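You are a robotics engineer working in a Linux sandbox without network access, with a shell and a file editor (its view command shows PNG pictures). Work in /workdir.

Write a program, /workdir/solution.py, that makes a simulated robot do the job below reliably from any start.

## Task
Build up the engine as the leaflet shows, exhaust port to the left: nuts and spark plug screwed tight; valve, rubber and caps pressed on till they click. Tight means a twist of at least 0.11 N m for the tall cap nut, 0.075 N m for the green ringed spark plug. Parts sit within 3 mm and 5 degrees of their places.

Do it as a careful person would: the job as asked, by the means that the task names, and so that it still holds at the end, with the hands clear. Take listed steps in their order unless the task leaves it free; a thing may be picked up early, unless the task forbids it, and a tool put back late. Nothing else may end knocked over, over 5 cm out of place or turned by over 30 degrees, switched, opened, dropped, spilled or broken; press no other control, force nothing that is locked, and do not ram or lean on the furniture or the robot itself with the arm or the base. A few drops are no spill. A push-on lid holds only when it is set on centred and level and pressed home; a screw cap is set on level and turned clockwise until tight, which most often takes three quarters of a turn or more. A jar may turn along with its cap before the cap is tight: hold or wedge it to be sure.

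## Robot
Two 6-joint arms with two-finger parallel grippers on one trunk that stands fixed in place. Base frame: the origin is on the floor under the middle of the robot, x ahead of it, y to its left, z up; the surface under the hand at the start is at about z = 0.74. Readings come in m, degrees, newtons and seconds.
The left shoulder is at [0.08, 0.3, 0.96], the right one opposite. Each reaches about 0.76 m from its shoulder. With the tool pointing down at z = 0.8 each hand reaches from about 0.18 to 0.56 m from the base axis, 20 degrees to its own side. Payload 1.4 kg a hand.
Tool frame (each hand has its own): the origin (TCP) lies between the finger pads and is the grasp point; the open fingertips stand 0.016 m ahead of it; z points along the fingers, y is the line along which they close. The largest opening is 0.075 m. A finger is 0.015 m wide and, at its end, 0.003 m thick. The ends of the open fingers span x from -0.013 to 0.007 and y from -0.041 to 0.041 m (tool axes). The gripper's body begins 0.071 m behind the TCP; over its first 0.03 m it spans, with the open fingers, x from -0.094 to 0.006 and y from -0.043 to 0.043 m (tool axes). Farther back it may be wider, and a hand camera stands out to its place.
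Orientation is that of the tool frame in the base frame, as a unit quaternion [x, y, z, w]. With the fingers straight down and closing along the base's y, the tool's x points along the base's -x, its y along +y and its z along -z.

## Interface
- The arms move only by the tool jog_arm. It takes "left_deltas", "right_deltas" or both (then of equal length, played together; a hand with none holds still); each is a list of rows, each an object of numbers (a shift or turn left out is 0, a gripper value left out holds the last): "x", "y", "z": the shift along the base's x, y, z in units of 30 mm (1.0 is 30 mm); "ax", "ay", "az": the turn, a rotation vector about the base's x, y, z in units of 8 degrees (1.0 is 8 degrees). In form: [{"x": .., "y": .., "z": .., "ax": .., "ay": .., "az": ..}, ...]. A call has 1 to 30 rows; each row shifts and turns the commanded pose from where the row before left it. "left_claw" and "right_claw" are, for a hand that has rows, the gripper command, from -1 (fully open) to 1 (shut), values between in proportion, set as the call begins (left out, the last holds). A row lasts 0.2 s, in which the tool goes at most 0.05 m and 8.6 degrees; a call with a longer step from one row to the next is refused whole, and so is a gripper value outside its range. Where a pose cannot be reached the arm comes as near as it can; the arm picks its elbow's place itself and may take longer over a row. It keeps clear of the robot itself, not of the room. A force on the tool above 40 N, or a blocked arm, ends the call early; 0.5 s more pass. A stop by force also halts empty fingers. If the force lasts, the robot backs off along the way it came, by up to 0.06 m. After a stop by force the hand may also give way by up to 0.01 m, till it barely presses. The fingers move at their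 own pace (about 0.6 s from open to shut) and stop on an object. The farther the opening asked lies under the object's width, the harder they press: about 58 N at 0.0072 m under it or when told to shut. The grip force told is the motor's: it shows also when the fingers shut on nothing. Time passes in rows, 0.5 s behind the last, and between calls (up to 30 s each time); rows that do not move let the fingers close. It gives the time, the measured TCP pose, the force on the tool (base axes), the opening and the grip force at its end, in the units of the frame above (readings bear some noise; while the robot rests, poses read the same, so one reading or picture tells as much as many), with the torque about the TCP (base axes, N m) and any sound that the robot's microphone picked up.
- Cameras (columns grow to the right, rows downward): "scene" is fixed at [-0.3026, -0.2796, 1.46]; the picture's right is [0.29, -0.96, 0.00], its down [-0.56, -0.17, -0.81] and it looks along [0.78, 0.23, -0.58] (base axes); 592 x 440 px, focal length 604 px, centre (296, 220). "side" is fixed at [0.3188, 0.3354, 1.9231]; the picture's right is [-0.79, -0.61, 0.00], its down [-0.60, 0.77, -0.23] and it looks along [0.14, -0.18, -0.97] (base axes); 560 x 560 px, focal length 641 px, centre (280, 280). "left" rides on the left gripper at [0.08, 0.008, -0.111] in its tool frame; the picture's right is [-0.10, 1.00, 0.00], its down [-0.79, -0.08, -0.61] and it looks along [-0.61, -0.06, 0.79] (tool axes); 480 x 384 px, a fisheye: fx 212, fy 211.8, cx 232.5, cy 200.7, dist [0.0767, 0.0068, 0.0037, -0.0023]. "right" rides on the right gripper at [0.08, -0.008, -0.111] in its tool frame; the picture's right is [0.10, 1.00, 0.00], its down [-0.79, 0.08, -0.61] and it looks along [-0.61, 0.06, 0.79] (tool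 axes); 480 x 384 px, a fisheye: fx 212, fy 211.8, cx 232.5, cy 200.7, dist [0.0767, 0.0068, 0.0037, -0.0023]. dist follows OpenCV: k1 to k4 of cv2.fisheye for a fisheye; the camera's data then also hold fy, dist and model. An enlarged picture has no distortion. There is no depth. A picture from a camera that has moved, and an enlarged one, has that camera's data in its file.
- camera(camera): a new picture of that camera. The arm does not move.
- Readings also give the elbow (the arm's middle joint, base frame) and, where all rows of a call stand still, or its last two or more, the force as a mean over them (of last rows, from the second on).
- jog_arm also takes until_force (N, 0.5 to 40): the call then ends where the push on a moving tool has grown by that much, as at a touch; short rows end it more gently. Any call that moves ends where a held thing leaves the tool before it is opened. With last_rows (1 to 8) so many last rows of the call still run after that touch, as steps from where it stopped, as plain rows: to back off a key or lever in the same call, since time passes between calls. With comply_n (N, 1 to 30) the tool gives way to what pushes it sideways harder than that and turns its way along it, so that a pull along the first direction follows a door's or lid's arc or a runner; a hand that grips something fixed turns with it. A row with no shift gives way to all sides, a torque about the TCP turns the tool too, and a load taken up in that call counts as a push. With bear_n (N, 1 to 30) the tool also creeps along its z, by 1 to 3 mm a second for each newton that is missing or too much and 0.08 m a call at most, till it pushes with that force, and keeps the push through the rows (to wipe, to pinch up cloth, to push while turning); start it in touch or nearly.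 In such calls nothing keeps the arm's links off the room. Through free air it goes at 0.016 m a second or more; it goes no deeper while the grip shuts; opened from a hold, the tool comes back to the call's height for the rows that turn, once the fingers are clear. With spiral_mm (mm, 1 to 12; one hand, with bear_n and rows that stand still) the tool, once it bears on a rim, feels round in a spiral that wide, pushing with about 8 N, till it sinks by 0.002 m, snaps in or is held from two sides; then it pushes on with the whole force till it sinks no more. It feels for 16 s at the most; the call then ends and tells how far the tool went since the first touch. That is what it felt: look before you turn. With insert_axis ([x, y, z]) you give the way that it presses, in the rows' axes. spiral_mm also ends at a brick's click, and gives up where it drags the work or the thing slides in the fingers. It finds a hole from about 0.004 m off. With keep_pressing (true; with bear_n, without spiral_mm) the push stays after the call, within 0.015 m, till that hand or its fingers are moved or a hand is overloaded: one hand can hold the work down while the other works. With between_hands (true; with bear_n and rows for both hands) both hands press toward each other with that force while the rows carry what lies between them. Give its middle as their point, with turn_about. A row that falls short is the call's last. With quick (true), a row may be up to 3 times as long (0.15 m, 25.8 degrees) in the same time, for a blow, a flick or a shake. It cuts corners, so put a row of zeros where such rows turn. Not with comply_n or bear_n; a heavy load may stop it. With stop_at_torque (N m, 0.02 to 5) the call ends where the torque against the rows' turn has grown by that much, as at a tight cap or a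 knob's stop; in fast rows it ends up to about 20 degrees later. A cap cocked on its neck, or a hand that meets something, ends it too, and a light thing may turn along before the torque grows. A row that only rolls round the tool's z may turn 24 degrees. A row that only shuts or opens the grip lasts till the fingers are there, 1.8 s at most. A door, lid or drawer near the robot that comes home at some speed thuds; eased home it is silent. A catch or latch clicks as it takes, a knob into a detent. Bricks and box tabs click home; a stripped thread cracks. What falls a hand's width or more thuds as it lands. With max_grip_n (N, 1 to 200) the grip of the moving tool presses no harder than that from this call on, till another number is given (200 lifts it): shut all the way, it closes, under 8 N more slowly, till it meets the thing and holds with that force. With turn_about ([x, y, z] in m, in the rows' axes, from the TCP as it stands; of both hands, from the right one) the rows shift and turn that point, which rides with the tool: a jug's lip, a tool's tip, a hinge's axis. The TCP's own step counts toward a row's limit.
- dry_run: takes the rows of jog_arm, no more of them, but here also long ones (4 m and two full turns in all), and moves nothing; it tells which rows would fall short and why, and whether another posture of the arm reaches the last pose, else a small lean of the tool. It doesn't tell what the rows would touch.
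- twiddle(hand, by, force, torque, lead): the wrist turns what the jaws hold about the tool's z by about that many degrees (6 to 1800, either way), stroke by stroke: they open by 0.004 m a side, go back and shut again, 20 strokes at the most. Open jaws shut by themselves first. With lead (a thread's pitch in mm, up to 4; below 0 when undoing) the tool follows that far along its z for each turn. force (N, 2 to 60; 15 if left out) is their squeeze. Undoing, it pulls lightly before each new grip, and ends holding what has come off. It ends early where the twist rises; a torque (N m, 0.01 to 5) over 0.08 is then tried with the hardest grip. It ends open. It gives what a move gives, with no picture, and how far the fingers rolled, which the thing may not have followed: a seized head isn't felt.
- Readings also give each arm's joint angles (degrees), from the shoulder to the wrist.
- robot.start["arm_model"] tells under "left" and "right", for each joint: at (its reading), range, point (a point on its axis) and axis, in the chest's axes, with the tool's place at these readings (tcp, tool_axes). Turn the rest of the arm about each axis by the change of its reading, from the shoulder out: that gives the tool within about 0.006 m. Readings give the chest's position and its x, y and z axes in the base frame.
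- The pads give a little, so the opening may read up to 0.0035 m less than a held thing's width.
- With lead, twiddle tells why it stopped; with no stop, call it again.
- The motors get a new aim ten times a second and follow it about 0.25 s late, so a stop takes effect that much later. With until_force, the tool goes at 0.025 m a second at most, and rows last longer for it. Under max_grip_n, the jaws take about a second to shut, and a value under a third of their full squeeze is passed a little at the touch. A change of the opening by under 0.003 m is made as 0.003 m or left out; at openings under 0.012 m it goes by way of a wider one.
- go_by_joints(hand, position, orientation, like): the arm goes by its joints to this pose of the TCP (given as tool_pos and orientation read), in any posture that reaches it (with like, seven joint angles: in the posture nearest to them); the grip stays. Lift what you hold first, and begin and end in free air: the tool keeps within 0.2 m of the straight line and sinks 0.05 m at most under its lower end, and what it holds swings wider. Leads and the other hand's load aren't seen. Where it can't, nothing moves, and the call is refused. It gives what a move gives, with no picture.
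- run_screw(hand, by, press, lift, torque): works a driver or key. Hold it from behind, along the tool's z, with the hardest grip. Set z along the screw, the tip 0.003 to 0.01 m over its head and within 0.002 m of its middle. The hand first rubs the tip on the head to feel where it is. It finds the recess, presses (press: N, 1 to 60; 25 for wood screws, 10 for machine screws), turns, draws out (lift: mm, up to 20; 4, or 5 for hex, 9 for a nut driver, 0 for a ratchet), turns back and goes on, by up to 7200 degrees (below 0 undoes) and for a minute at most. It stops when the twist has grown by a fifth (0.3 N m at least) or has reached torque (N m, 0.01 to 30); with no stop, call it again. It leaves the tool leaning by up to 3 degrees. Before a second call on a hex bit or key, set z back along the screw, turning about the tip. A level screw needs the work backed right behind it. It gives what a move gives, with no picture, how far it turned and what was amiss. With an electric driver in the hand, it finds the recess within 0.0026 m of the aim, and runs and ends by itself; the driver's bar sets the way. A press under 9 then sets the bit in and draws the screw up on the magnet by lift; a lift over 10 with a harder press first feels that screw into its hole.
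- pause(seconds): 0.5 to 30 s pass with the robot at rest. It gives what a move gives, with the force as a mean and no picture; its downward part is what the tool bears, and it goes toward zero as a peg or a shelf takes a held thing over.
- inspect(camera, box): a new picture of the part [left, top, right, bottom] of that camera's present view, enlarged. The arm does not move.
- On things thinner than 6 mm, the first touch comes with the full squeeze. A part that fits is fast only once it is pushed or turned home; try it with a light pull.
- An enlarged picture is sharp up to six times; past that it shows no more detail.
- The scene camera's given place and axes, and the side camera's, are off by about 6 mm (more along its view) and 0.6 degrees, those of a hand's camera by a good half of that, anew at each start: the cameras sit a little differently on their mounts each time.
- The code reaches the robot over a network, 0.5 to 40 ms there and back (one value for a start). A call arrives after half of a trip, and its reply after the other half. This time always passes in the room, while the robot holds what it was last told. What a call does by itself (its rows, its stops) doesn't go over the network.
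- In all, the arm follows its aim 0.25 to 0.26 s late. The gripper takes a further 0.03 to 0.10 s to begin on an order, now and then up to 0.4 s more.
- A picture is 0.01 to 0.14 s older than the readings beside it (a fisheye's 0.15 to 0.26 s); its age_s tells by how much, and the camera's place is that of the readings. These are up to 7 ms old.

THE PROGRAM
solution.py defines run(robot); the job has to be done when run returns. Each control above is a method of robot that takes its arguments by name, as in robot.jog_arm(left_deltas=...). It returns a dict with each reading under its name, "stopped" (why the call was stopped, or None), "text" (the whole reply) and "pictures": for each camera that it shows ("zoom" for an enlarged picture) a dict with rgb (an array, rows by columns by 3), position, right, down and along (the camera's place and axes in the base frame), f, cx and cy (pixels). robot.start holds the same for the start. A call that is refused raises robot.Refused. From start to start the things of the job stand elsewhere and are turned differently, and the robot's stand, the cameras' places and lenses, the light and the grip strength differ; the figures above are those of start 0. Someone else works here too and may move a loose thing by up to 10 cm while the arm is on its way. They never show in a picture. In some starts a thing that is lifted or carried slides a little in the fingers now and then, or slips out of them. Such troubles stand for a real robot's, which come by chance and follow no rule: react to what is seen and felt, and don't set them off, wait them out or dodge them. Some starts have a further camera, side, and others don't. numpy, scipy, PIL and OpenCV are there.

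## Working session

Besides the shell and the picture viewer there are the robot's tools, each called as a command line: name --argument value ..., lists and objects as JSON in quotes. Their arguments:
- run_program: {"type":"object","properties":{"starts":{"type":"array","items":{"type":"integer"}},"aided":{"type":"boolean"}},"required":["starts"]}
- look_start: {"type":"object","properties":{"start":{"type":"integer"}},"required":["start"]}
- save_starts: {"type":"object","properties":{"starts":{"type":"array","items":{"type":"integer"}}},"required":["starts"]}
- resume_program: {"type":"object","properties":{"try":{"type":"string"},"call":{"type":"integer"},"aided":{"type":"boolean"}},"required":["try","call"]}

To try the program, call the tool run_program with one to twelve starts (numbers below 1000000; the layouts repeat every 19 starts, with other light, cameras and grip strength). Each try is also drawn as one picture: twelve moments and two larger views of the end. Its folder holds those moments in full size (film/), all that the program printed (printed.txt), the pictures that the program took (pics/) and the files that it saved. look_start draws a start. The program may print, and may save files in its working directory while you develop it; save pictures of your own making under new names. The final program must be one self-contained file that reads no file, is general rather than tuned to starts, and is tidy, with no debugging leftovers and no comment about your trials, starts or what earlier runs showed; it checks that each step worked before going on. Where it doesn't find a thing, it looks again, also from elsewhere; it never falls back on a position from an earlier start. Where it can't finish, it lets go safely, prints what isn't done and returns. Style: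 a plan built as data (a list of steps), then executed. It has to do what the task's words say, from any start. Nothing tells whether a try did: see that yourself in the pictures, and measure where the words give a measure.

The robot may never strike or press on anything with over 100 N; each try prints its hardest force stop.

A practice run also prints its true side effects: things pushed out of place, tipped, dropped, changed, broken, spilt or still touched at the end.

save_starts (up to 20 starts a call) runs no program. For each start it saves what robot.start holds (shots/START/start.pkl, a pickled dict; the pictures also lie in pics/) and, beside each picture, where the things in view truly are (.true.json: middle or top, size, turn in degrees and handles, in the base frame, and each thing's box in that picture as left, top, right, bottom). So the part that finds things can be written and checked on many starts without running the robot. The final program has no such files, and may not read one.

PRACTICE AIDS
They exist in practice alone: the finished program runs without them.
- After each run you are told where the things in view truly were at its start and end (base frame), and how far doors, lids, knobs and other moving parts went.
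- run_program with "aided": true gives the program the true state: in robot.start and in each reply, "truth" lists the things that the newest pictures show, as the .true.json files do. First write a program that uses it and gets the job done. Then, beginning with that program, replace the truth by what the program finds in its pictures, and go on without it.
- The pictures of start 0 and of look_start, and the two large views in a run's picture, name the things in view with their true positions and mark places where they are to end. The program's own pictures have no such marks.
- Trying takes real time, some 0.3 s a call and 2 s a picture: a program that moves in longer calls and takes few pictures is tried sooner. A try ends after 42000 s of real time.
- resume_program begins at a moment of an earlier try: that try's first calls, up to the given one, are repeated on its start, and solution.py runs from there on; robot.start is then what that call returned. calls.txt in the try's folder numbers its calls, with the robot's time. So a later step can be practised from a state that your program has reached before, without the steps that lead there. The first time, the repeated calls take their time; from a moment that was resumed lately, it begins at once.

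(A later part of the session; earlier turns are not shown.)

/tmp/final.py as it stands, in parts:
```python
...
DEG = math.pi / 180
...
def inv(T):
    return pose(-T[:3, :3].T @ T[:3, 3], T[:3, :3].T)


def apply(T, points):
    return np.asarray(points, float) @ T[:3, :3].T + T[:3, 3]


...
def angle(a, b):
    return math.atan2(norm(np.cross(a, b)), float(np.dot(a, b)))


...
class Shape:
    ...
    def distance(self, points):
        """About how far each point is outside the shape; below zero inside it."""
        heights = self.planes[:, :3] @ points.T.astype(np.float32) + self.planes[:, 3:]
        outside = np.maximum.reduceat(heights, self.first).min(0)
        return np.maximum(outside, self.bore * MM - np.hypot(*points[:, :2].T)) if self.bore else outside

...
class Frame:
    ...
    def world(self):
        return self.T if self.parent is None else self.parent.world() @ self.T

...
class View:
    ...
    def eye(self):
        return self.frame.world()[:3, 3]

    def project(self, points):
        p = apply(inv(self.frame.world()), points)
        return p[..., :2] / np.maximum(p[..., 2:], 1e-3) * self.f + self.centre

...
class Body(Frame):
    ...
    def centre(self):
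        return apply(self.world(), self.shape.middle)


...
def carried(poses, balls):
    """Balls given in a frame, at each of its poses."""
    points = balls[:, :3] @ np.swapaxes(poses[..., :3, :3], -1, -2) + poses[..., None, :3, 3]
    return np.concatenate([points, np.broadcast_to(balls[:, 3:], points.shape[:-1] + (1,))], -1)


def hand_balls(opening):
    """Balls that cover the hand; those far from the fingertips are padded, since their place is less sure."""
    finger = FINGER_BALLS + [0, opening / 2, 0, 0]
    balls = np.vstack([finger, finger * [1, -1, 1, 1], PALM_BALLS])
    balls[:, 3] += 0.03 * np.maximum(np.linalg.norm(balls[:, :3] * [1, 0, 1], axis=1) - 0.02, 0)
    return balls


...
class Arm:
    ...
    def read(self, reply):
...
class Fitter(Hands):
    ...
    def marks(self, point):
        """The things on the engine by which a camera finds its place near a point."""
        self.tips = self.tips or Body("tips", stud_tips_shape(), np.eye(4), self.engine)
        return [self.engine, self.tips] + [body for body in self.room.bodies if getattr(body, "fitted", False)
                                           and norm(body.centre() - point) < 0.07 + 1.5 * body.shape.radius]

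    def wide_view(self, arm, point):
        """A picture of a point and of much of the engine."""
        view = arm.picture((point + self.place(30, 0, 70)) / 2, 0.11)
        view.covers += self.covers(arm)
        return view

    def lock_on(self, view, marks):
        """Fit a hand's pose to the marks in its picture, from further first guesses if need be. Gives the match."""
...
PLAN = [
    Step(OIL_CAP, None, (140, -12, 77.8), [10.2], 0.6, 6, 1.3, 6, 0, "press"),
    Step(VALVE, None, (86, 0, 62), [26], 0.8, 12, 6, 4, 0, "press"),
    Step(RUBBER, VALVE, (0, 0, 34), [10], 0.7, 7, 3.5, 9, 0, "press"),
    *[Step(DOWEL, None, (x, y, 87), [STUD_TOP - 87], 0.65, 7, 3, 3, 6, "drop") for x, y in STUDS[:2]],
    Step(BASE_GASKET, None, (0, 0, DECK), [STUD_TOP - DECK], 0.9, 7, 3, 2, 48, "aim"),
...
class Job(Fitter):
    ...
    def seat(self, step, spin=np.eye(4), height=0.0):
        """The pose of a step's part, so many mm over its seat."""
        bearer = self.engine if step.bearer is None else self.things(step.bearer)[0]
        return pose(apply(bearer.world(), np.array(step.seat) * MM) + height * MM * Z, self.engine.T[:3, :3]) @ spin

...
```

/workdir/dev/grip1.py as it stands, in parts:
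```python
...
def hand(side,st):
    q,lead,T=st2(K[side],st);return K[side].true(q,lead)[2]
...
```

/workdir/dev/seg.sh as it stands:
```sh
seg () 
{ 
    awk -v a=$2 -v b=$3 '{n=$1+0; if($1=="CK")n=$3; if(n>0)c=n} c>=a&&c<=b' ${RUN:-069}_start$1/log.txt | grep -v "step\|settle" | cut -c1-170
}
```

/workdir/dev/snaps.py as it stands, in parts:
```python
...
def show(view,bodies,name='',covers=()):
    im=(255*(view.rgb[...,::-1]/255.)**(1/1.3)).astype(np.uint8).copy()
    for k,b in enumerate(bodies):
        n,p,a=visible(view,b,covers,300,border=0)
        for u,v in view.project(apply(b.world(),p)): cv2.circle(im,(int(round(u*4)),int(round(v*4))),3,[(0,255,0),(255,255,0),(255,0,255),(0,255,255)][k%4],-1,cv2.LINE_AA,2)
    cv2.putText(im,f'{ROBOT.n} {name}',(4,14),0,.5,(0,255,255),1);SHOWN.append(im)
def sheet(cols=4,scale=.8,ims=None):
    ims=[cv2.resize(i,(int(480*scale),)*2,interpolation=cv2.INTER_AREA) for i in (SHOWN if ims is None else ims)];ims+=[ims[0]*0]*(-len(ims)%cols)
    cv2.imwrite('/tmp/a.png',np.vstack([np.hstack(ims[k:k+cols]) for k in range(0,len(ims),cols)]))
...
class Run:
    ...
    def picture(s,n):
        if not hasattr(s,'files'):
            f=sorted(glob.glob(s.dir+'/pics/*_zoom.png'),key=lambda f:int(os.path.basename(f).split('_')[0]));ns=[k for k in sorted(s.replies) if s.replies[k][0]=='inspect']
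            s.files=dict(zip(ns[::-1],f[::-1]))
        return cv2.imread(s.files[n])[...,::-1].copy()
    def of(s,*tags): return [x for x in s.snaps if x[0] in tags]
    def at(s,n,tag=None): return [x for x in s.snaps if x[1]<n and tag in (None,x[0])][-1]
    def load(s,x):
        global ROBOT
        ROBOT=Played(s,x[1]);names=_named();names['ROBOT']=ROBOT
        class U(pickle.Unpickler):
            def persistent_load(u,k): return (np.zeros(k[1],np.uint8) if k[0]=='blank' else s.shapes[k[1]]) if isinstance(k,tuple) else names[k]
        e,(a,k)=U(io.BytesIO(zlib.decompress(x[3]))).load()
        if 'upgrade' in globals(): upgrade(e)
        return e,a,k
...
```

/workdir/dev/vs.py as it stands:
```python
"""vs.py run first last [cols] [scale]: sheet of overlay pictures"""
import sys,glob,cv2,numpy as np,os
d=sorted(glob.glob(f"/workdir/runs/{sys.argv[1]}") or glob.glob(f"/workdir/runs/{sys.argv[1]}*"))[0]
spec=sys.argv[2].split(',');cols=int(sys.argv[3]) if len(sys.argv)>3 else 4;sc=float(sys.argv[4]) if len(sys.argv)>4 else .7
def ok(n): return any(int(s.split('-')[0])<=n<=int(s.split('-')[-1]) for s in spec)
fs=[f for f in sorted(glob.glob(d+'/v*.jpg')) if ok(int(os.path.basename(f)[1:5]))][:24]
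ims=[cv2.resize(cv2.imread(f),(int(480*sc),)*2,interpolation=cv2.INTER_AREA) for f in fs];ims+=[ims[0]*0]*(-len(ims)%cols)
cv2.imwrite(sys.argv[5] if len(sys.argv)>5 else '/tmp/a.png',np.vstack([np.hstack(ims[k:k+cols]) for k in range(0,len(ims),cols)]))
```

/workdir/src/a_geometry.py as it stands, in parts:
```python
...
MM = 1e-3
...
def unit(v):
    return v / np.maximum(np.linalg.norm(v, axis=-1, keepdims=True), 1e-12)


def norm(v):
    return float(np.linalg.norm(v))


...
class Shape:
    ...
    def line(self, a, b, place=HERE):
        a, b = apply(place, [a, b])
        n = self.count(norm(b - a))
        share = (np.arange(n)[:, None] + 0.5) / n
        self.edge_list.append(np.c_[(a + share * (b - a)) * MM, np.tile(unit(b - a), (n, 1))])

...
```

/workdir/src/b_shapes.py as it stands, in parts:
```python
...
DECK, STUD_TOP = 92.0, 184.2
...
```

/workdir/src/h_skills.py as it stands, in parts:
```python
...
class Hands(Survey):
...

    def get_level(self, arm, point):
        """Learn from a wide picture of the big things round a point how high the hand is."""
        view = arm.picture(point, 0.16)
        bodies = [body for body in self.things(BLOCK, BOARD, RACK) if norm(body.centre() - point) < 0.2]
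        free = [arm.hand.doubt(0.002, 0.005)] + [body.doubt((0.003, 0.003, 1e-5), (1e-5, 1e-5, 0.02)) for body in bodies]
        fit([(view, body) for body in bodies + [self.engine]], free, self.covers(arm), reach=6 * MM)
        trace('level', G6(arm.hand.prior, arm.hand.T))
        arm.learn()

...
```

View /tmp/a.png

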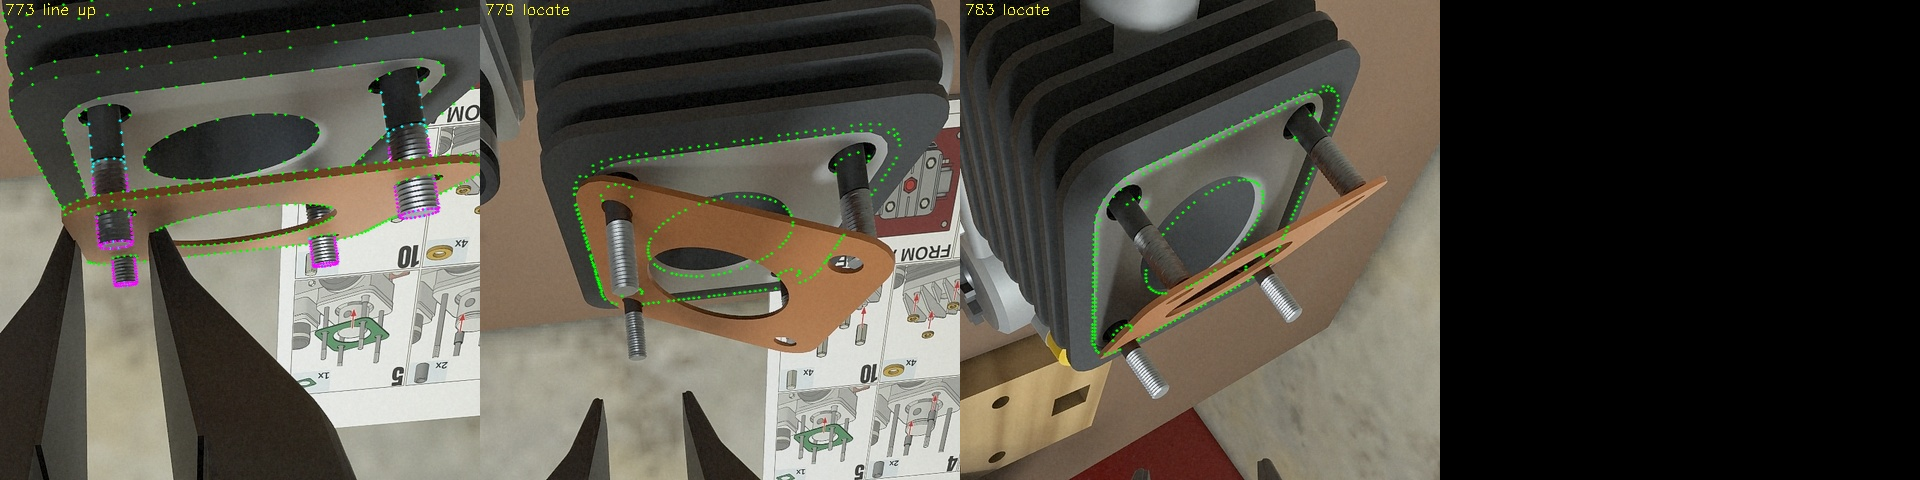

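```bash
cd /workdir/dev; cat > t70.py <<'EOF'
exec(open('snaps.py').read())
R=Run('081_start101')
e,a,k=R.load(R.at(772,'line_up'));arm=a[0];part=arm.load;seat=e.seat(PLAN[7])
print('grip',part.T[:3,3]*1000,'lean',angle(arm.hand.T[:3,2],-Z)/DEG,'hand in seat frame\n',(inv(seat)@arm.hand.T).round(3))
for n in range(770,778):
    kind,r=R.replies[n]
    if arm.side+'_tool_pos' not in r: continue
    arm.command=None;arm.read(r);T=inv(seat)@arm.hand.T
    print(n,kind,'tcp',T[:3,3]*1000,'gasket',(T@part.T)[:3,3]*1000,'open %.1f'%(arm.opening*1000),r[arm.side+'_grasp_force'],r[arm.side+'_ft_force'],r['t'])
print(STUD_TOP)
EOF
python3 t70.py; sed -n '774,777p' ../runs/081_start101/replies.txt | cut -c1-200; grep -h "plan head gasket" ../runs/081_*/log.txt ../runs/076_*/log.txt ../runs/075_*/log.txt| grep -o "lean -\?[0-9]*' *, 'skew [0-9]*', [0-9]*, \[-\?0.0, -\?0.0" | cut -d"'" -f1 | sort | uniq -c; sed -n '/^FINGER/,/^FINGER_BALLS/p' ../src/b_shapes.py | head -40
```

```text
grip [ 3.11 30.82 12.85] lean 45.92790804461588 hand in seat frame
 [[-0.03 -1.   -0.01  0.03]
 [-0.69  0.01  0.72 -0.01]
 [-0.72  0.02 -0.7   0.03]
 [ 0.    0.    0.    1.  ]]
771 jog_arm tcp [30.32 -8.4  28.32] gasket [-0.65 -0.87 17.89] open 17.3 16.9 [-4.4, 3.8, -0.8] 975.3
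774 jog_arm tcp [30.78 -8.23 16.76] gasket [-0.2  -0.36  6.61] open 17.3 16.6 [8.6, -9.4, 1.6] 977.3
775 jog_arm tcp [30.32 -8.15 16.07] gasket [-0.65 -0.35  5.85] open 17.3 16.7 [2.1, -2.5, 0.2] 978.3
776 jog_arm tcp [30.26 -8.14 15.97] gasket [-0.72 -0.33  5.77] open 24.5 0.0 [0.3, -0.6, 0.0] 980.2
777 jog_arm tcp [29.43 -8.4  61.81] gasket [-1.56 -0.63 51.64] open 24.5 0.1 [-5.6, 7.1, -3.5] 982.8
184.2
774 jog_arm {'left_deltas': 5} stopped=None | t: 977.3 / left joints allow a turn about the tool's z of: [120.0, -120.0] / stops so far: 1, the hardest at 41 N
775 jog_arm {'left_deltas': 2} stopped=None | t: 978.3 / left joints allow a turn about the tool's z of: [120.0, -120.0] / stops so far: 1, the hardest at 41 N
776 jog_arm {'left_deltas': 4, 'left_claw': 0.33866666666666656, 'max_grip_n': 200} stopped=None | t: 980.2 / left joints allow a turn about the tool's z of: [120.0, -120.0] / stops so far: 1, the har
777 jog_arm {'left_deltas': 10} stopped=None | t: 982.8 / left joints allow a turn about the tool's z of: [120.0, -120.0] / stops so far: 1, the hardest at 41 N
      5 lean 12
      2 lean 18
      6 lean 24
      4 lean 30
     10 lean 36
      8 lean 42
     12 lean 48
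      1 lean 6
FINGER = np.array([(16, -5.5, -0.1, 2.8), (-10.8, -29.7, 0.7, 7.5), (-28, -45.5, 1.8, 14.7), (-40, -62, 2.6, 19.7),
                   (-46, -77, 3.0, 22.2), (-50, -96, 3.0, 24), (-59, -96, 3.0, 25)])
FINGER_EDGE = 5.5


def finger_shape(side):
    s = Shape(2.0)
    cuts = np.array([[(FINGER_EDGE, side * outer, z), (FINGER_EDGE, side * inner, z), (x, side * inner, z),
                      (x, side * min(outer, 15), z)] for z, x, inner, outer in FINGER])
    for k in range(len(cuts) - 1):
        s.solid(np.vstack(cuts[k:k + 2]), "black")
        for a, b in zip(cuts[k, :3], cuts[k + 1, :3]):
            if k < 3:
                s.line(a, b)
    s.line(cuts[0, 0], cuts[0, 1])
    s.line(cuts[0, 1], cuts[0, 2])
    s.box((-96, -side * 30, -68), (6, side * 25, -59), "black")
    return s.finish()


def palm_shape():
    s = Shape(3.0)
    s.box((-95, -44, -86), (6, 44, -66), "black")
    s.solid(np.vstack([level(polygon(32, 12), z) for z in (-86, -200)]), "black", at(-43.5))
    return s.finish()


def camera_shape():
    s = Shape(3.0)
    s.box((-20, -12, -132), (100, 12, -112), "black")
    return s.finish()


def finger_balls():
    """Balls (x, y, z, radius) that cover the finger on the +y side; they are finest at the tip."""
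    balls = []
    for z in (16, 13, 10, 6, 2, -3, -9, -16, -24, -33, -42, -50, -60):
        far, inner, outer = (np.interp(-z, -FINGER[:, 0], FINGER[:, k]) for k in (1, 2, 3))
        far, radius = far - 1.5 * (z > 5), min((outer - inner) / 2, (16 - z) / 8)
        for x in np.linspace(FINGER_EDGE - radius, far + radius, 2 + round((FINGER_EDGE - far) / (4 + 2 * radius))):
```

```bash
cd /workdir; sed -n '225,320p' src/c_vision.py; cd runs; . ../dev/seg.sh; RUN=081 seg 96 2235 2390 | grep -v "examine\|lock\|sink"; grep "force on" 081_start96/replies.txt | cut -c1-60
```

```text
    return [(float(np.mean(np.minimum(t.match(1.2)[1] / 0.5, 1))) if len(t.points) else 0.0, len(t.points))
            for t in traces]


def overall(results):
    """The match of all the pairs of a fit together."""
    return sum(match * edges for match, edges in results) / (sum(edges for _, edges in results) + 1)


def gather(layers, pixels, reach):
    """The mean of each pixel's layer round that pixel, for every shift up to reach."""
    total = np.zeros((2 * reach + 1,) * 2, np.float32)
    for layer, (u, v) in zip(layers, np.round(pixels).astype(int).tolist()):
        top, left = max(v - reach, 0), max(u - reach, 0)
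        patch = layer[top:max(v + reach + 1, 0), left:max(u + reach + 1, 0)]
        top, left = top - v + reach, left - u + reach
        total[top:top + patch.shape[0], left:left + patch.shape[1]] += patch
    return total / max(len(pixels), 1)


def edge_scores(view, pixels, normals, shrink, reach):
    maps = view.edge_maps(shrink)
    direction = np.round(np.arctan2(normals[:, 1], normals[:, 0]) * 8 / math.pi).astype(int) % 8
    return gather([maps[d] for d in direction], (pixels + 0.5) / shrink - 0.5, reach)


def best_shift(scores, shrink):
    v, u = np.unravel_index(scores.argmax(), scores.shape)
    return float(scores[v, u]), (np.array([u, v]) - len(scores) // 2) * float(shrink)


def guesses(view, body, covers, motions, reach, shrink, keep=1, most=160):
    """Try world motions of a body, each with every small shift in the picture.

    Gives the best ones: the score, the motion, and the turn about the eye that makes the shift."""
    found, T = [], body.world()
    _, points, along = visible(view, body, covers, most, border=-reach * shrink // 2)
    if len(points) < 8:
        return [(0.0, np.eye(4), np.eye(4))]
    for motion in motions:
        world = apply(motion @ T, points)
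        pixels, normals, _ = view.normals(world, along @ (motion @ T)[:3, :3].T)
        score, shift = best_shift(edge_scores(view, pixels, normals, shrink, reach), shrink)
        middle = pixels.mean(0)
        found.append((score, motion, about(view.eye(), swing(view.ray(middle), view.ray(middle + shift)))))
    return sorted(found, key=lambda item: -item[0])[:keep]


def breadth(view, body):
    """The area that a body shows, by the square of its radius. A flat thing seen edge on would match any line."""
    outline = cv2.convexHull(view.project(apply(body.world(), body.shape.corners)).astype(np.float32))
    return cv2.contourArea(outline) * (view.pixel_size(body.centre()) / body.shape.radius) ** 2


def refind(view, body, covers, motions, slack, shift, turn_by, axes):
    """Fit a body that may be off by some slack, or by one of the motions. Gives its match and its edge count.

    Shift and turn_by are the doubts along the axes."""
    start, centre, results = body.T.copy(), body.centre(), []
    pixels = slack / view.pixel_size(centre)
    shrink = max(2, round(pixels / 20))
    for _, motion, glance in guesses(view, body, covers, motions, max(round(pixels / shrink), 2), shrink, keep=2):
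        ray, way = unit(apply(glance @ motion, centre) - view.eye()), centre - view.eye()
        far = np.sum((way @ axes) * (ray @ axes) / np.square(shift)) / np.sum(np.square(ray @ axes / shift))
        body.T = start
        move_frame(body, shifted(motion, view.eye() + far * ray - apply(motion, centre)))
        fit([(view, body)], [body.doubt(shift, turn_by, axes)], covers, reach=2 * MM + body.shape.radius / 20)
        match, edges = fit([(view, body)], [body], covers, MM)[0]
        results.append((match * min(breadth(view, body) / 0.3, 1), edges, body.T.copy()))
    match, edges, body.T = max(results, key=lambda result: result[0])
    return match, edges


def hunt(view, body, covers, pivot, axes, known, enough):
    """Fit a body that has slipped about a pivot from many first guesses, the later ones drawn round the best so far.

    Gives its match; that of its present pose is known."""
    chance, start, best = np.random.default_rng(0), body.T.copy(), (known, body.T.copy())
    for count in range(240):
        body.T = (start if count < 100 or count % 3 == 0 else best[1]).copy()
        shift, turn_by = chance.normal(0, [[5 * MM, 1.5 * MM, 5 * MM], [5 * DEG, 10 * DEG, 4 * DEG]]) @ axes.T
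        move_frame(body, shifted(about(pivot, rot(turn_by)), shift))
        match = refind(view, body, covers, [np.eye(4)], 0.008, np.array([4, 2, 4]) * MM, 4 * DEG, axes)[0]
        best = max(best, (match - 0.5 * norm(gap(start, body.T)[3:]) ** 2, body.T), key=lambda result: result[0])
        if best[0] > enough:
            break
    body.T = best[1]
    trace('hunt', count, best[0], G6(start, body.T))
    return best[0]


def move_frame(frame, motion):
    """Move a frame by a motion given in base axes."""
    frame.T = frame.T @ inv(frame.world()) @ motion @ frame.world()


2235   down [-0.66  0.75  1.18  0.23  0.04  0.05]
2236   twist 0.14 12.10 [ 2.53  0.4   0.51 -0.25 -0.55  0.68]
2237   twist 0.16 12.10 [ 2.43 -0.31  0.69 -0.39 -0.41  0.42]
2240   down [-0.42  0.46  1.04  0.14  0.07  0.21]
2241   twist 0.29 12.50 [ 1.01 -0.1   0.68 -0.59 -0.4   1.77]
2242   twist 0.13 13.60 [ 0.58  0.09  0.41 -0.26 -0.09  0.22]
2245   down [ 0.97 -0.39  1.58  0.25 -0.02 -0.05]
2246   twist 0.32 12.50 [-0.12 -0.41 -0.03 -0.42  0.04  1.29]
2247   twist 0.16 13.60 [ 0.1   0.18 -0.23 -0.03  0.05  0.32]
2250 gauge 0.80 [ 0.23 -0.07 -0.06] tilt 0.09 phase 23.33
2252   down [-0.37 -0.03  2.    0.03 -0.07 -0.04]
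2253   twist 0.32 12.30 [ 0.44 -0.2   0.41 -0.42 -0.24  1.48]
2254   twist 0.13 13.60 [ 0.49 -0.1   0.18 -0.29 -0.03  0.77]
2257 gauge 0.81 [ 0.3  -0.06 -0.24] tilt 0.13 phase 22.41
CK call 2258 t 3209 cpu 446 done 16 nut
2265 look at nut (array([ 0.54,  1.05,  0.11, -0.15,  0.14,  0.01]), 1.15)
2265 plan nut 12.46 [('right', 'hold 124 lean 76', 'skew 34', 32, [0.5, -0.06, 0.01], -0.0), ('right', 'hold 26 lean 60', 'skew 0', 29, [-0.03, 0.03, 0.18], 1.0)]
2270 level [-2.95 -1.31 -1.    0.39  0.36  0.09]
2274 landed [ 0.13  0.94 10.38 -0.85 -0.58  0.55]
2287 grip 0.00 of 26.00 30.30 [ 6.97 -3.68 11.31 -1.8  -2.03  0.31]
nut: the fingers have missed the nut
CK call 2289 t 3256 cpu 451 trouble
2300 look at nut (array([19.36, -0.77, -1.41,  0.01, -0.4 , 29.34]), 1.12)
2300 plan nut inf []
2300 rake right [-48.3  -12.94   0.  ] 24.00
2305 level [-1.6  -1.78 -1.48  0.1   0.2   0.23]
nut: the right arm was stopped: stopped in row 6 (right hand): the force on the tool passed its limit at 50 N (the readings are from after the stop); the commanded pose i
CK call 2307 t 3317 cpu 487 trouble
2315 look at nut (array([-1.33, -0.59,  0.06, -0.15,  0.31, -0.03]), 1.08)
2315 plan nut inf []
2315 rake right [-43.3 -25.    0. ] 24.00
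2320 level [ 0.15 -0.15  0.26  0.   -0.06  0.04]
nut: the right arm was stopped: stopped in row 6 (right hand): the force on the tool passed its limit at 53 N (the readings are from after the stop); the commanded pose i
CK call 2322 t 3370 cpu 525 trouble
2330 look at nut (array([ 0.05,  0.02,  0.1 , -0.13,  0.23,  0.05]), 1.07)
2330 plan nut inf []
2330 rake right [-24.15   6.47   0.  ] 24.00
2335 level [-0.23 -0.14 -0.1   0.07  0.06 -0.  ]
nut: the right arm was stopped: stopped in row 6 (right hand): the force on the tool passed its limit at 48 N (the readings are from after the stop); the commanded pose i
CK call 2337 t 3423 cpu 560 trouble
2345 look at nut (array([-0.03, -0.06,  0.1 , -0.13,  0.35,  0.03]), 1.07)
2345 plan nut inf []
2345 rake right [-24.75  24.75   0.  ] 30.00
2350 level [-1.   -0.45 -0.72  0.26  0.09  0.01]
2353 rake at [ 0.15  0.86  0.5   0.43 -0.   -0.88]
2355 rake down [-1.08 -0.11 -3.33  0.15  0.47 -0.94]
2356 raked [-10.92  -6.87 -10.78  -0.91   2.85  -1.02]
2365 look at nut (array([ 18.97, -17.55,  -0.28,   0.32,  -0.13,   1.19]), 1.01)
2365 plan nut inf []
2365 rake right [-48.3  -12.94   0.  ] 24.00
2370 level [-0.59 -0.18 -0.17  0.02  0.05  0.28]
nut: the right arm was stopped: stopped in row 6 (right hand): the force on the tool passed its limit at 46 N (the readings are from after the stop); the commanded pose i
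CK call 2372 t 3538 cpu 634 trouble
2380 look at nut (array([-1.3 ,  0.34,  0.1 , -0.11, -0.39,  0.07]), 1.08)
2380 plan nut inf []
2380 rake right [-30.31  17.5    0.  ] 24.00
2385 level [ 0.18 -0.6   0.02  0.06  0.05 -0.07]
nut: the right arm was stopped: stopped in row 6 (right hand): the force on the tool passed its limit at 51 N (the readings are from after the stop); the commanded pose i
CK call 2387 t 3592 cpu 671 trouble
FAILED [(16, 'nut')]
2307 jog_arm {'right_deltas': 7} stopped=stopped in row 6 (r
2322 jog_arm {'right_deltas': 7} stopped=stopped in row 6 (r
2337 jog_arm {'right_deltas': 7} stopped=stopped in row 6 (r
2372 jog_arm {'right_deltas': 7} stopped=stopped in row 6 (r
2387 jog_arm {'right_deltas': 7} stopped=stopped in row 6 (r
```

```bash
cd /workdir/dev; python3 vs.py 081_start96 2258-2372 5 0.8; cd ../runs; . ../dev/seg.sh; RUN=081 seg 96 2305 2307;  RUN=081 seg 96 480 560 | grep "room\|plan\|put down"; grep "plan nut" 081_start96/log.txt | cut -c1-250 | head -5
```

```text
2305 level [-1.6  -1.78 -1.48  0.1   0.2   0.23]
nut: the right arm was stopped: stopped in row 6 (right hand): the force on the tool passed its limit at 50 N (the readings are from after the stop); the commanded pose i
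CK call 2307 t 3317 cpu 487 trouble
488 room nut 4.80 inf
496 room nut 0.51 0.33
496 room nut 0.70 0.71
496 room nut 0.34 0.34
496 room washer 1.39 3.16
496 room washer 3.93 4.04
496 room washer 1.12 1.94
496 room washer 2.50 2.87
496 room plug 1.25 1.25
496 room plug cap 0.07 0.07
503 plan barrel 0.51 [('left', 'hold 158 lean 33', 'skew 0', 42, [0.0, 0.0, 0.08], 1.0)]
1648 plan nut 6.23 [('left', 'hold 123 lean 90', 'skew 0', 40, [-0.16, 0.03, 0.01], -0.0), ('left', 'hold 26 lean 60', 'skew 0', 29, [0.03, 0.03, 0.18], 1.0)]
1679 plan nut 2.48 [('left', 'hold 26 lean 60', 'skew 0', 29, [0.03, 0.03, 0.18], 1.0)]
1864 plan nut 1.27 [('left', 'hold 23 lean 42', 'skew 0', 29, [-0.03, -0.03, 0.18], 1.0)]
2075 plan nut 5.31 [('right', 'hold 29 lean 78', 'skew 0', 29, [0.03, -0.03, 0.18], 1.0)]
2265 plan nut 12.46 [('right', 'hold 124 lean 76', 'skew 34', 32, [0.5, -0.06, 0.01], -0.0), ('right', 'hold 26 lean 60', 'skew 0', 29, [-0.03, 0.03, 0.18], 1.0)]
```

View /tmp/a.png

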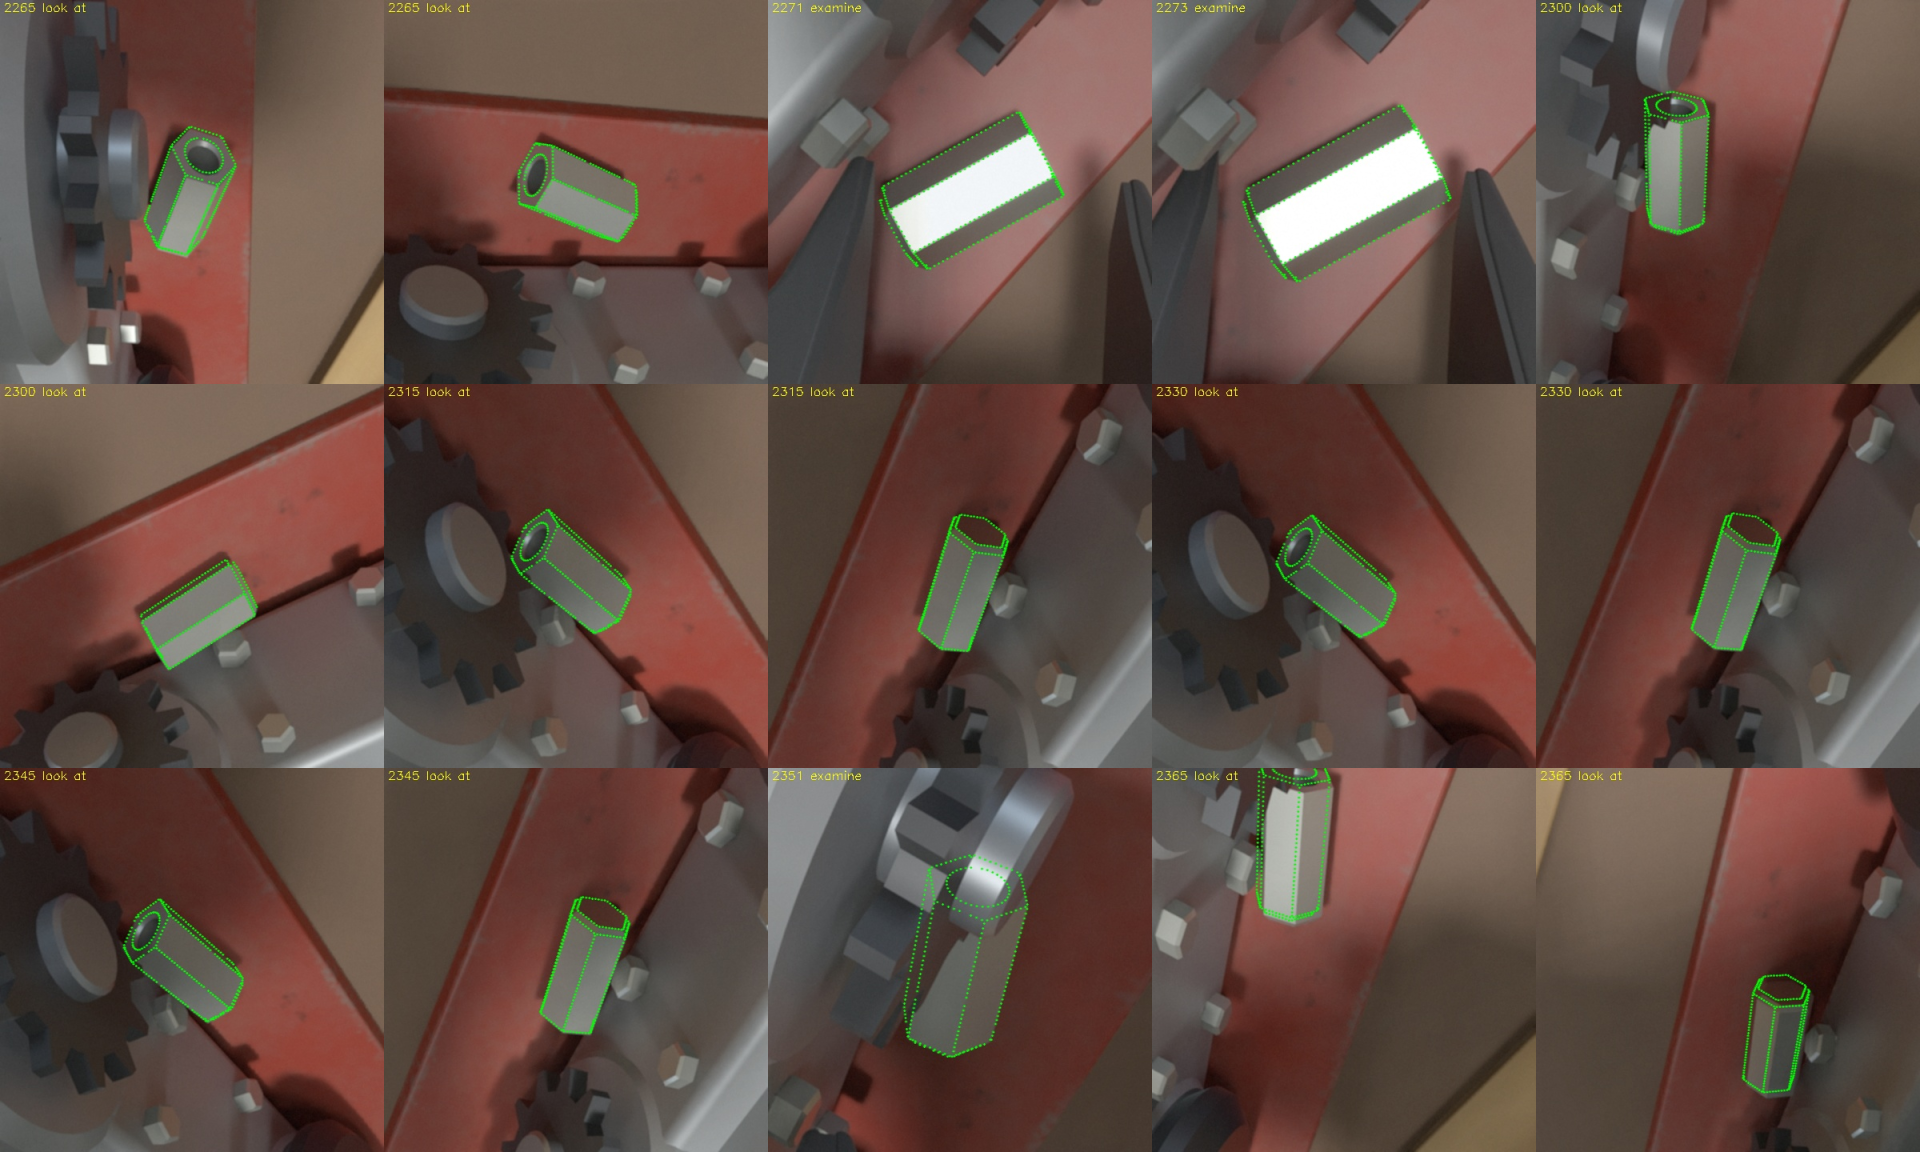

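```bash
cd /workdir/dev; sed -n '/^def engine_shape/,/^def /p' ../src/b_shapes.py; cat > t71.py <<'EOF'
exec(open('snaps.py').read())
R=Run('081_start96')
x=R.at(2306,'examine');e,a,k=R.load(x);arm,part=a[:2];E=inv(e.engine.T)
print(x[1],'nut',apply(E,part.centre())*1000,'hand',apply(E,arm.hand.T[:3,3])*1000,'z',E[:3,:3]@arm.hand.T[:3,2],'x',E[:3,:3]@arm.hand.T[:3,0])
for n in (2304,2307,2322,2337,2354,2372,2387):
    kind,r=R.replies[n]
    if 'right_tool_pos' not in r: print(n,kind);continue
    arm.command=None;arm.read(r);b=carried(arm.hand.T,hand_balls(0));out=[]
    for body in e.room.bodies+[e.room.trunk]:
        if body is part: continue
        d=body.shape.distance(apply(inv(body.world()),b[:,:3]))-b[:,3];j=d.argmin()
        if d[j]<.012: out.append('%s %.1f at %s tool %s'%(body.name,d[j]*1000,(apply(E,b[j,:3])*1000).round(),(hand_balls(0)[j]*1000).round()))
    print(n,'tip',(apply(E,apply(arm.hand.T,[0,0,.016]))*1000).round(),r['right_ft_force'],r['right_ft_torque'],out)
print(R.replies[2307][1]['text'][-700:])
for n in (2262,2265,2297,2300,2305,2306):
    x=R.at(n,'look_at') if n<2301 else None
e,a,k=R.load(R.at(2306,'examine'));ROBOT.n=2304
for n in (2305,2306):
    ROBOT.n=n-1
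    if R.replies[n][0]=='inspect':
        v=a[0].picture(a[1].centre(),.05);show(v,[e.engine,a[1]]+a[0].fingers,'x')
e,a,k=R.load(R.at(2271,'examine'))
for n in (2270,2271):
    ROBOT.n=n-1;v=a[0].picture(a[1].centre(),.05);show(v,[e.engine,a[1]]+a[0].fingers,'x')
sheet(4,1)
EOF
python3 t71.py
```

```text
def engine_shape():
    s = Shape(2.5)
    s.plank(269.5, 149.3, 0, 5.6, "red", at(55.1))
    for x, y in itertools.product((-69, 179.2), (-64, 64)):
        s.prism(polygon(5.5, 6), 5.6, 10.1, "grey", at(x, y), loops=(1,), uprights=False)
    s.slab(86.2, 86.2, 12, 84, DECK, "grey", loops=(1,))
    s.box((-39, -39, 10), (39, 39, 84), "grey")
    s.ring(26.6, DECK)
    for x, y in STUDS:
        s.lathe([(3.2, DECK), (3.2, 167.7)], "black", at(x, y), rings=(1,))
        s.lathe([(3.35, 167.7), (3.35, STUD_TOP)], "grey", at(x, y), rings=(1,))
    for x, y in STUDS[:2]:
        s.ring(5.65, DECK, at(x, y))
    s.lathe([(21.1, 96), (21.1, 130.5), (19.6, 132.2)], "grey", rings=(1, 2))
    for z in (128, 126.4, 124.4, 122.7):
        s.ring(21.1, z)
    s.slab(48, 52.1, 6, 72, 86.2, "grey", at(86), loops=())
    s.loop(rounded(48, 52.1, 6), 88, at(86))
    s.loop(rounded(28.4, 36.5, 0), 88, at(86))
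    s.loop(rounded(26.8, 34.8, 0), 87, at(86))
    s.lathe([(13.45, 78), (13.45, 86.2)], "grey", at(140, -12), rings=())
    s.ring(13.45, 88, at(140, -12))
    s.ring(8.15, 87.7, at(140, -12))
    s.lathe([(30.1, -42.2), (34.1, -38.2), (34.1, 38.2), (30.1, 42.2)], "grey", at(128, 0, 42, Y))
    s.lathe([(34.9, 43.4), (34.9, 51.9), (29, 58)], "black", at(0, 0, 42.9, -Y))
    s.solid(np.vstack([level(polygon(r, 12), z) for r, z in ((26, 42), (26, 51), (9, 56))]), "black", at(128, 0, 42, -Y))
    s.box((0, -26, 10), (110, 26, 72), "grey")
    s.box((-40, -40, 10), (128, 40, 62), "grey")
    for x in (-49, 167):
        s.box((x - 14.5, -35, 6), (x + 14.5, 28.5, 38.5), "grey")
    return s.finish()


def stud_tips_shape():
2305 nut [ 89.06 -47.95  12.1 ] hand [ 91.93 -52.13  69.81] z [-0.36  0.2  -0.91] x [ 0.83  0.52 -0.21]
2304 tip [ 86. -48.  55.] [-4.5, -1.9, 1.7] [-0.11, 0.15, -0.12] ['engine 3.3 at [ 89. -43.  55.] tool [ 6. -3. 16.  0.]', 'head 8.8 at [ 68. -63. 158.] tool [-44. -32. -74.  16.]', 'nut 10.9 at [ 91. -95. 170.] tool [ -44.    0. -100.   35.]']
2307 tip [ 86. -48.  54.] [-3.2, -1.1, 6.5] [0.0, -0.14, -0.03] ['engine 2.9 at [ 90. -43.  54.] tool [ 6. -3. 16.  0.]', 'rubber 11.8 at [102. -43. 148.] tool [ -4. -32. -74.  16.]', 'head 9.2 at [ 68. -63. 156.] tool [-44. -32. -74.  16.]', 'nut 10.1 at [ 91. -95. 168.] tool [ -44.    0. -100.   35.]']
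2322 tip [ 86. -49.  53.] [-3.7, -0.1, 7.4] [0.0, -0.14, -0.01] ['engine 4.0 at [ 90. -44.  53.] tool [ 6. -3. 16.  0.]', 'head 8.0 at [ 67. -64. 155.] tool [-44. -32. -74.  16.]', 'nut 9.5 at [ 90. -96. 168.] tool [ -44.    0. -100.   35.]']
2337 tip [ 86. -49.  54.] [-2.8, -0.2, 5.4] [-0.02, -0.13, -0.03] ['engine 3.8 at [ 89. -44.  54.] tool [ 6. -3. 16.  0.]', 'head 7.9 at [ 67. -64. 156.] tool [-44. -32. -74.  16.]', 'nut 9.6 at [ 90. -96. 168.] tool [ -44.    0. -100.   35.]']
2354 tip [ 85. -49.  23.] [-3.1, 0.4, 6.3] [-0.14, 0.1, -0.07] ['engine 3.5 at [ 97. -55.  53.] tool [  2.  -5. -16.   4.]', 'barrel 10.8 at [ 52. -70. 131.] tool [-64. -32. -74.  16.]', 'head 11.3 at [ 34. -76. 136.] tool [-84. -32. -74.  17.]', 'nut 10.9 at [  93. -111.  157.] tool [ -44.    0. -125.   35.]']
2372 tip [ 87. -49.  53.] [-2.9, 0.3, 5.1] [-0.03, -0.14, -0.01] ['engine 3.7 at [ 90. -44.  53.] tool [ 6. -3. 16.  0.]', 'head 7.9 at [ 67. -64. 155.] tool [-44. -32. -74.  16.]', 'nut 9.1 at [ 90. -96. 167.] tool [ -44.    0. -100.   35.]']
2387 tip [ 87. -49.  53.] [-4.3, -1.0, 6.6] [-0.06, -0.17, -0.02] ['engine 3.6 at [ 90. -44.  53.] tool [ 6. -3. 16.  0.]', 'head 8.3 at [ 67. -64. 156.] tool [-44. -32. -74.  16.]', 'nut 9.6 at [ 90. -96. 168.] tool [ -44.    0. -100.   35.]']
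1082, 0.2009, 1.1129]
right_tool_pos: [0.3343, -0.1782, 0.81]
right_orientation: [0.824, -0.516, -0.011, -0.233]
right_ft_force: [-3.2, -1.1, 6.5]
right_ft_torque: [0.0, -0.14, -0.03]
right_opening: 0.0
right_grasp_force: 0.1
right_joint angles: [23.3, 3.7, 0.0, 147.3, 7.0, 74.1, -89.5]
right_elbow: [0.0942, -0.2851, 1.223]
right joints allow a turn about the tool's z of: [220.0, -20.0]
chest position: [-0.0004, 0.0002, 0.9599]
chest axes: [[1.0, 0.0, 0.0002], [0.0, 1.0, 0.0], [-0.0002, 0.0, 1.0]]
stops so far: 1, the hardest at 50 N
stopped in row 6 (right hand): the force on the tool passed its limit at 50 N (the readings are from after the stop); the commanded pose is now the measured one
```

View /tmp/a.png

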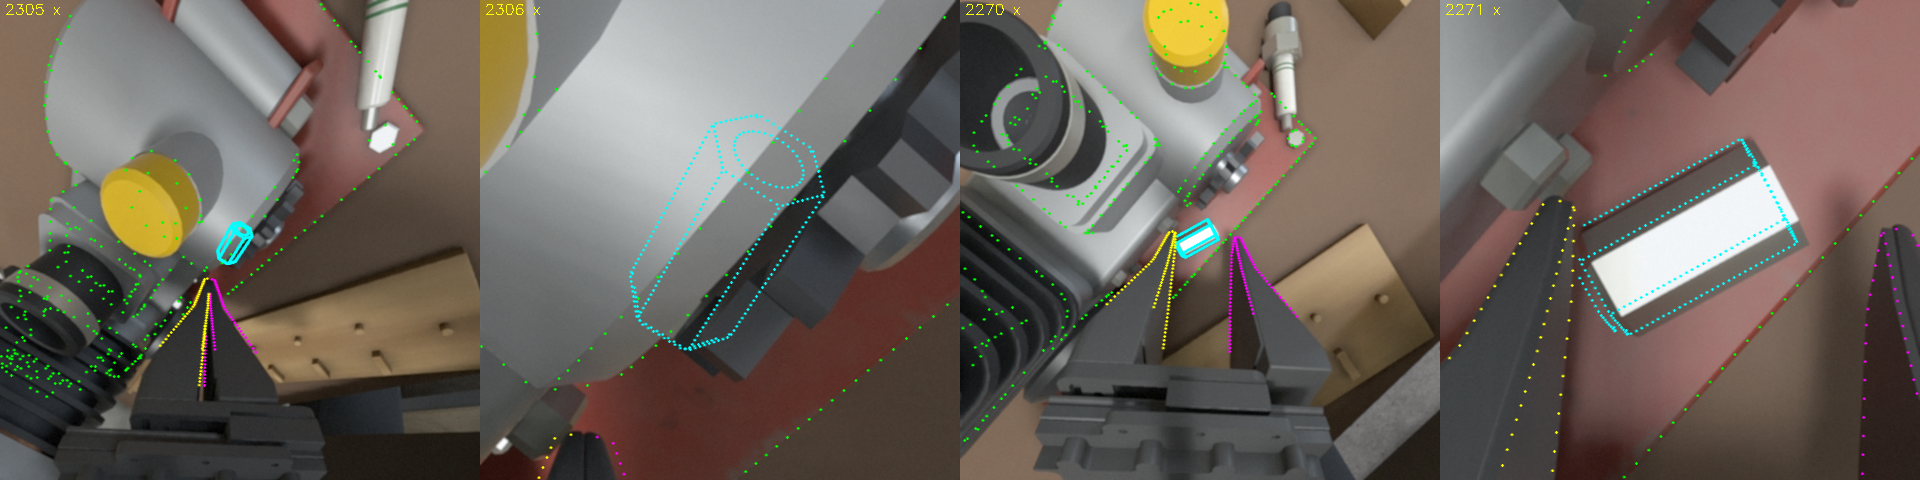

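```bash
cd /workdir/dev; cat > t72.py <<'EOF'
exec(open('snaps.py').read())
cands={1:[],-1:[]}
for name in ('081_start96','081_start122','081_start95','081_start99'):
    R=Run(name)
    for x in R.of('orient','get_level')[::3]:
        n=x[1]+1
        if R.replies.get(n,('',))[0]!='inspect': continue
        e,a,k=R.load(x);arm=a[0];eye=apply(inv(e.engine.T),apply(arm.hand.T,arm.mount[:3,3]))
        w=eye-[.04,0,.04];s=int(np.sign(w[1]));cands[s].append((abs(unit(w)[1])-.5*norm(w),name,x))
rows=[]
for s in (-1,1):
    for sc,name,x in sorted(cands[s],key=lambda c:-c[0])[:2]:
        R=Run(name);e,a,k=R.load(x);arm=a[0]
        v=e.wide_view(arm,a[1]);e.lock_on(v,e.marks(a[1]))
        xs,zs=np.meshgrid(np.arange(-80,200,.3),np.arange(95,-5,-.3))
        P=apply(e.engine.T,np.stack([xs,xs*0+s*46,zs],-1)*MM)
        im=cv2.remap((255*(v.rgb[...,::-1]/255.)**.7).astype(np.uint8),v.project(P).astype(np.float32),None,cv2.INTER_CUBIC)
        for X_ in range(-80,200,20): cv2.line(im,(int((X_+80)/.3),0),(int((X_+80)/.3),8),(0,255,0));cv2.putText(im,str(X_),(int((X_+80)/.3),20),0,.4,(0,255,0))
        for Z_ in range(0,95,20): cv2.putText(im,'-%d'%Z_,(0,int((95-Z_)/.3)+4),0,.4,(0,255,255))
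        print(s,name,x[1],sc,apply(inv(e.engine.T),v.eye())*1000);rows.append(im)
cv2.imwrite('/tmp/a.png',np.vstack([np.hstack(rows[:2]),np.hstack(rows[2:])]))
EOF
python3 t72.py 2>&1 | grep -v lock; sed -n '/    def box/,/^    def /p;/    def solid/,/^    def /p' ../src/a_geometry.py
```

```text
-1 081_start122 359 0.8067101794372598 [  68.07 -257.21  126.36]
-1 081_start95 193 0.8007586727136488 [  74.97 -225.31  126.51]
1 081_start95 2041 0.450608669157779 [ 70.17 124.22 220.63]
1 081_start95 1973 0.44072505674101636 [ 69.47 124.89 225.3 ]
    def solid(self, points, colour, place=HERE):
        self.hulls.append(apply(place, points) * MM)
        self.colours.append(colour)

    def box(self, low, high, colour, place=HERE):
    def box(self, low, high, colour, place=HERE):
        self.solid(list(itertools.product(*zip(low, high))), colour, place)

    def plank(self, width, depth, low, high, colour, place=HERE):
```

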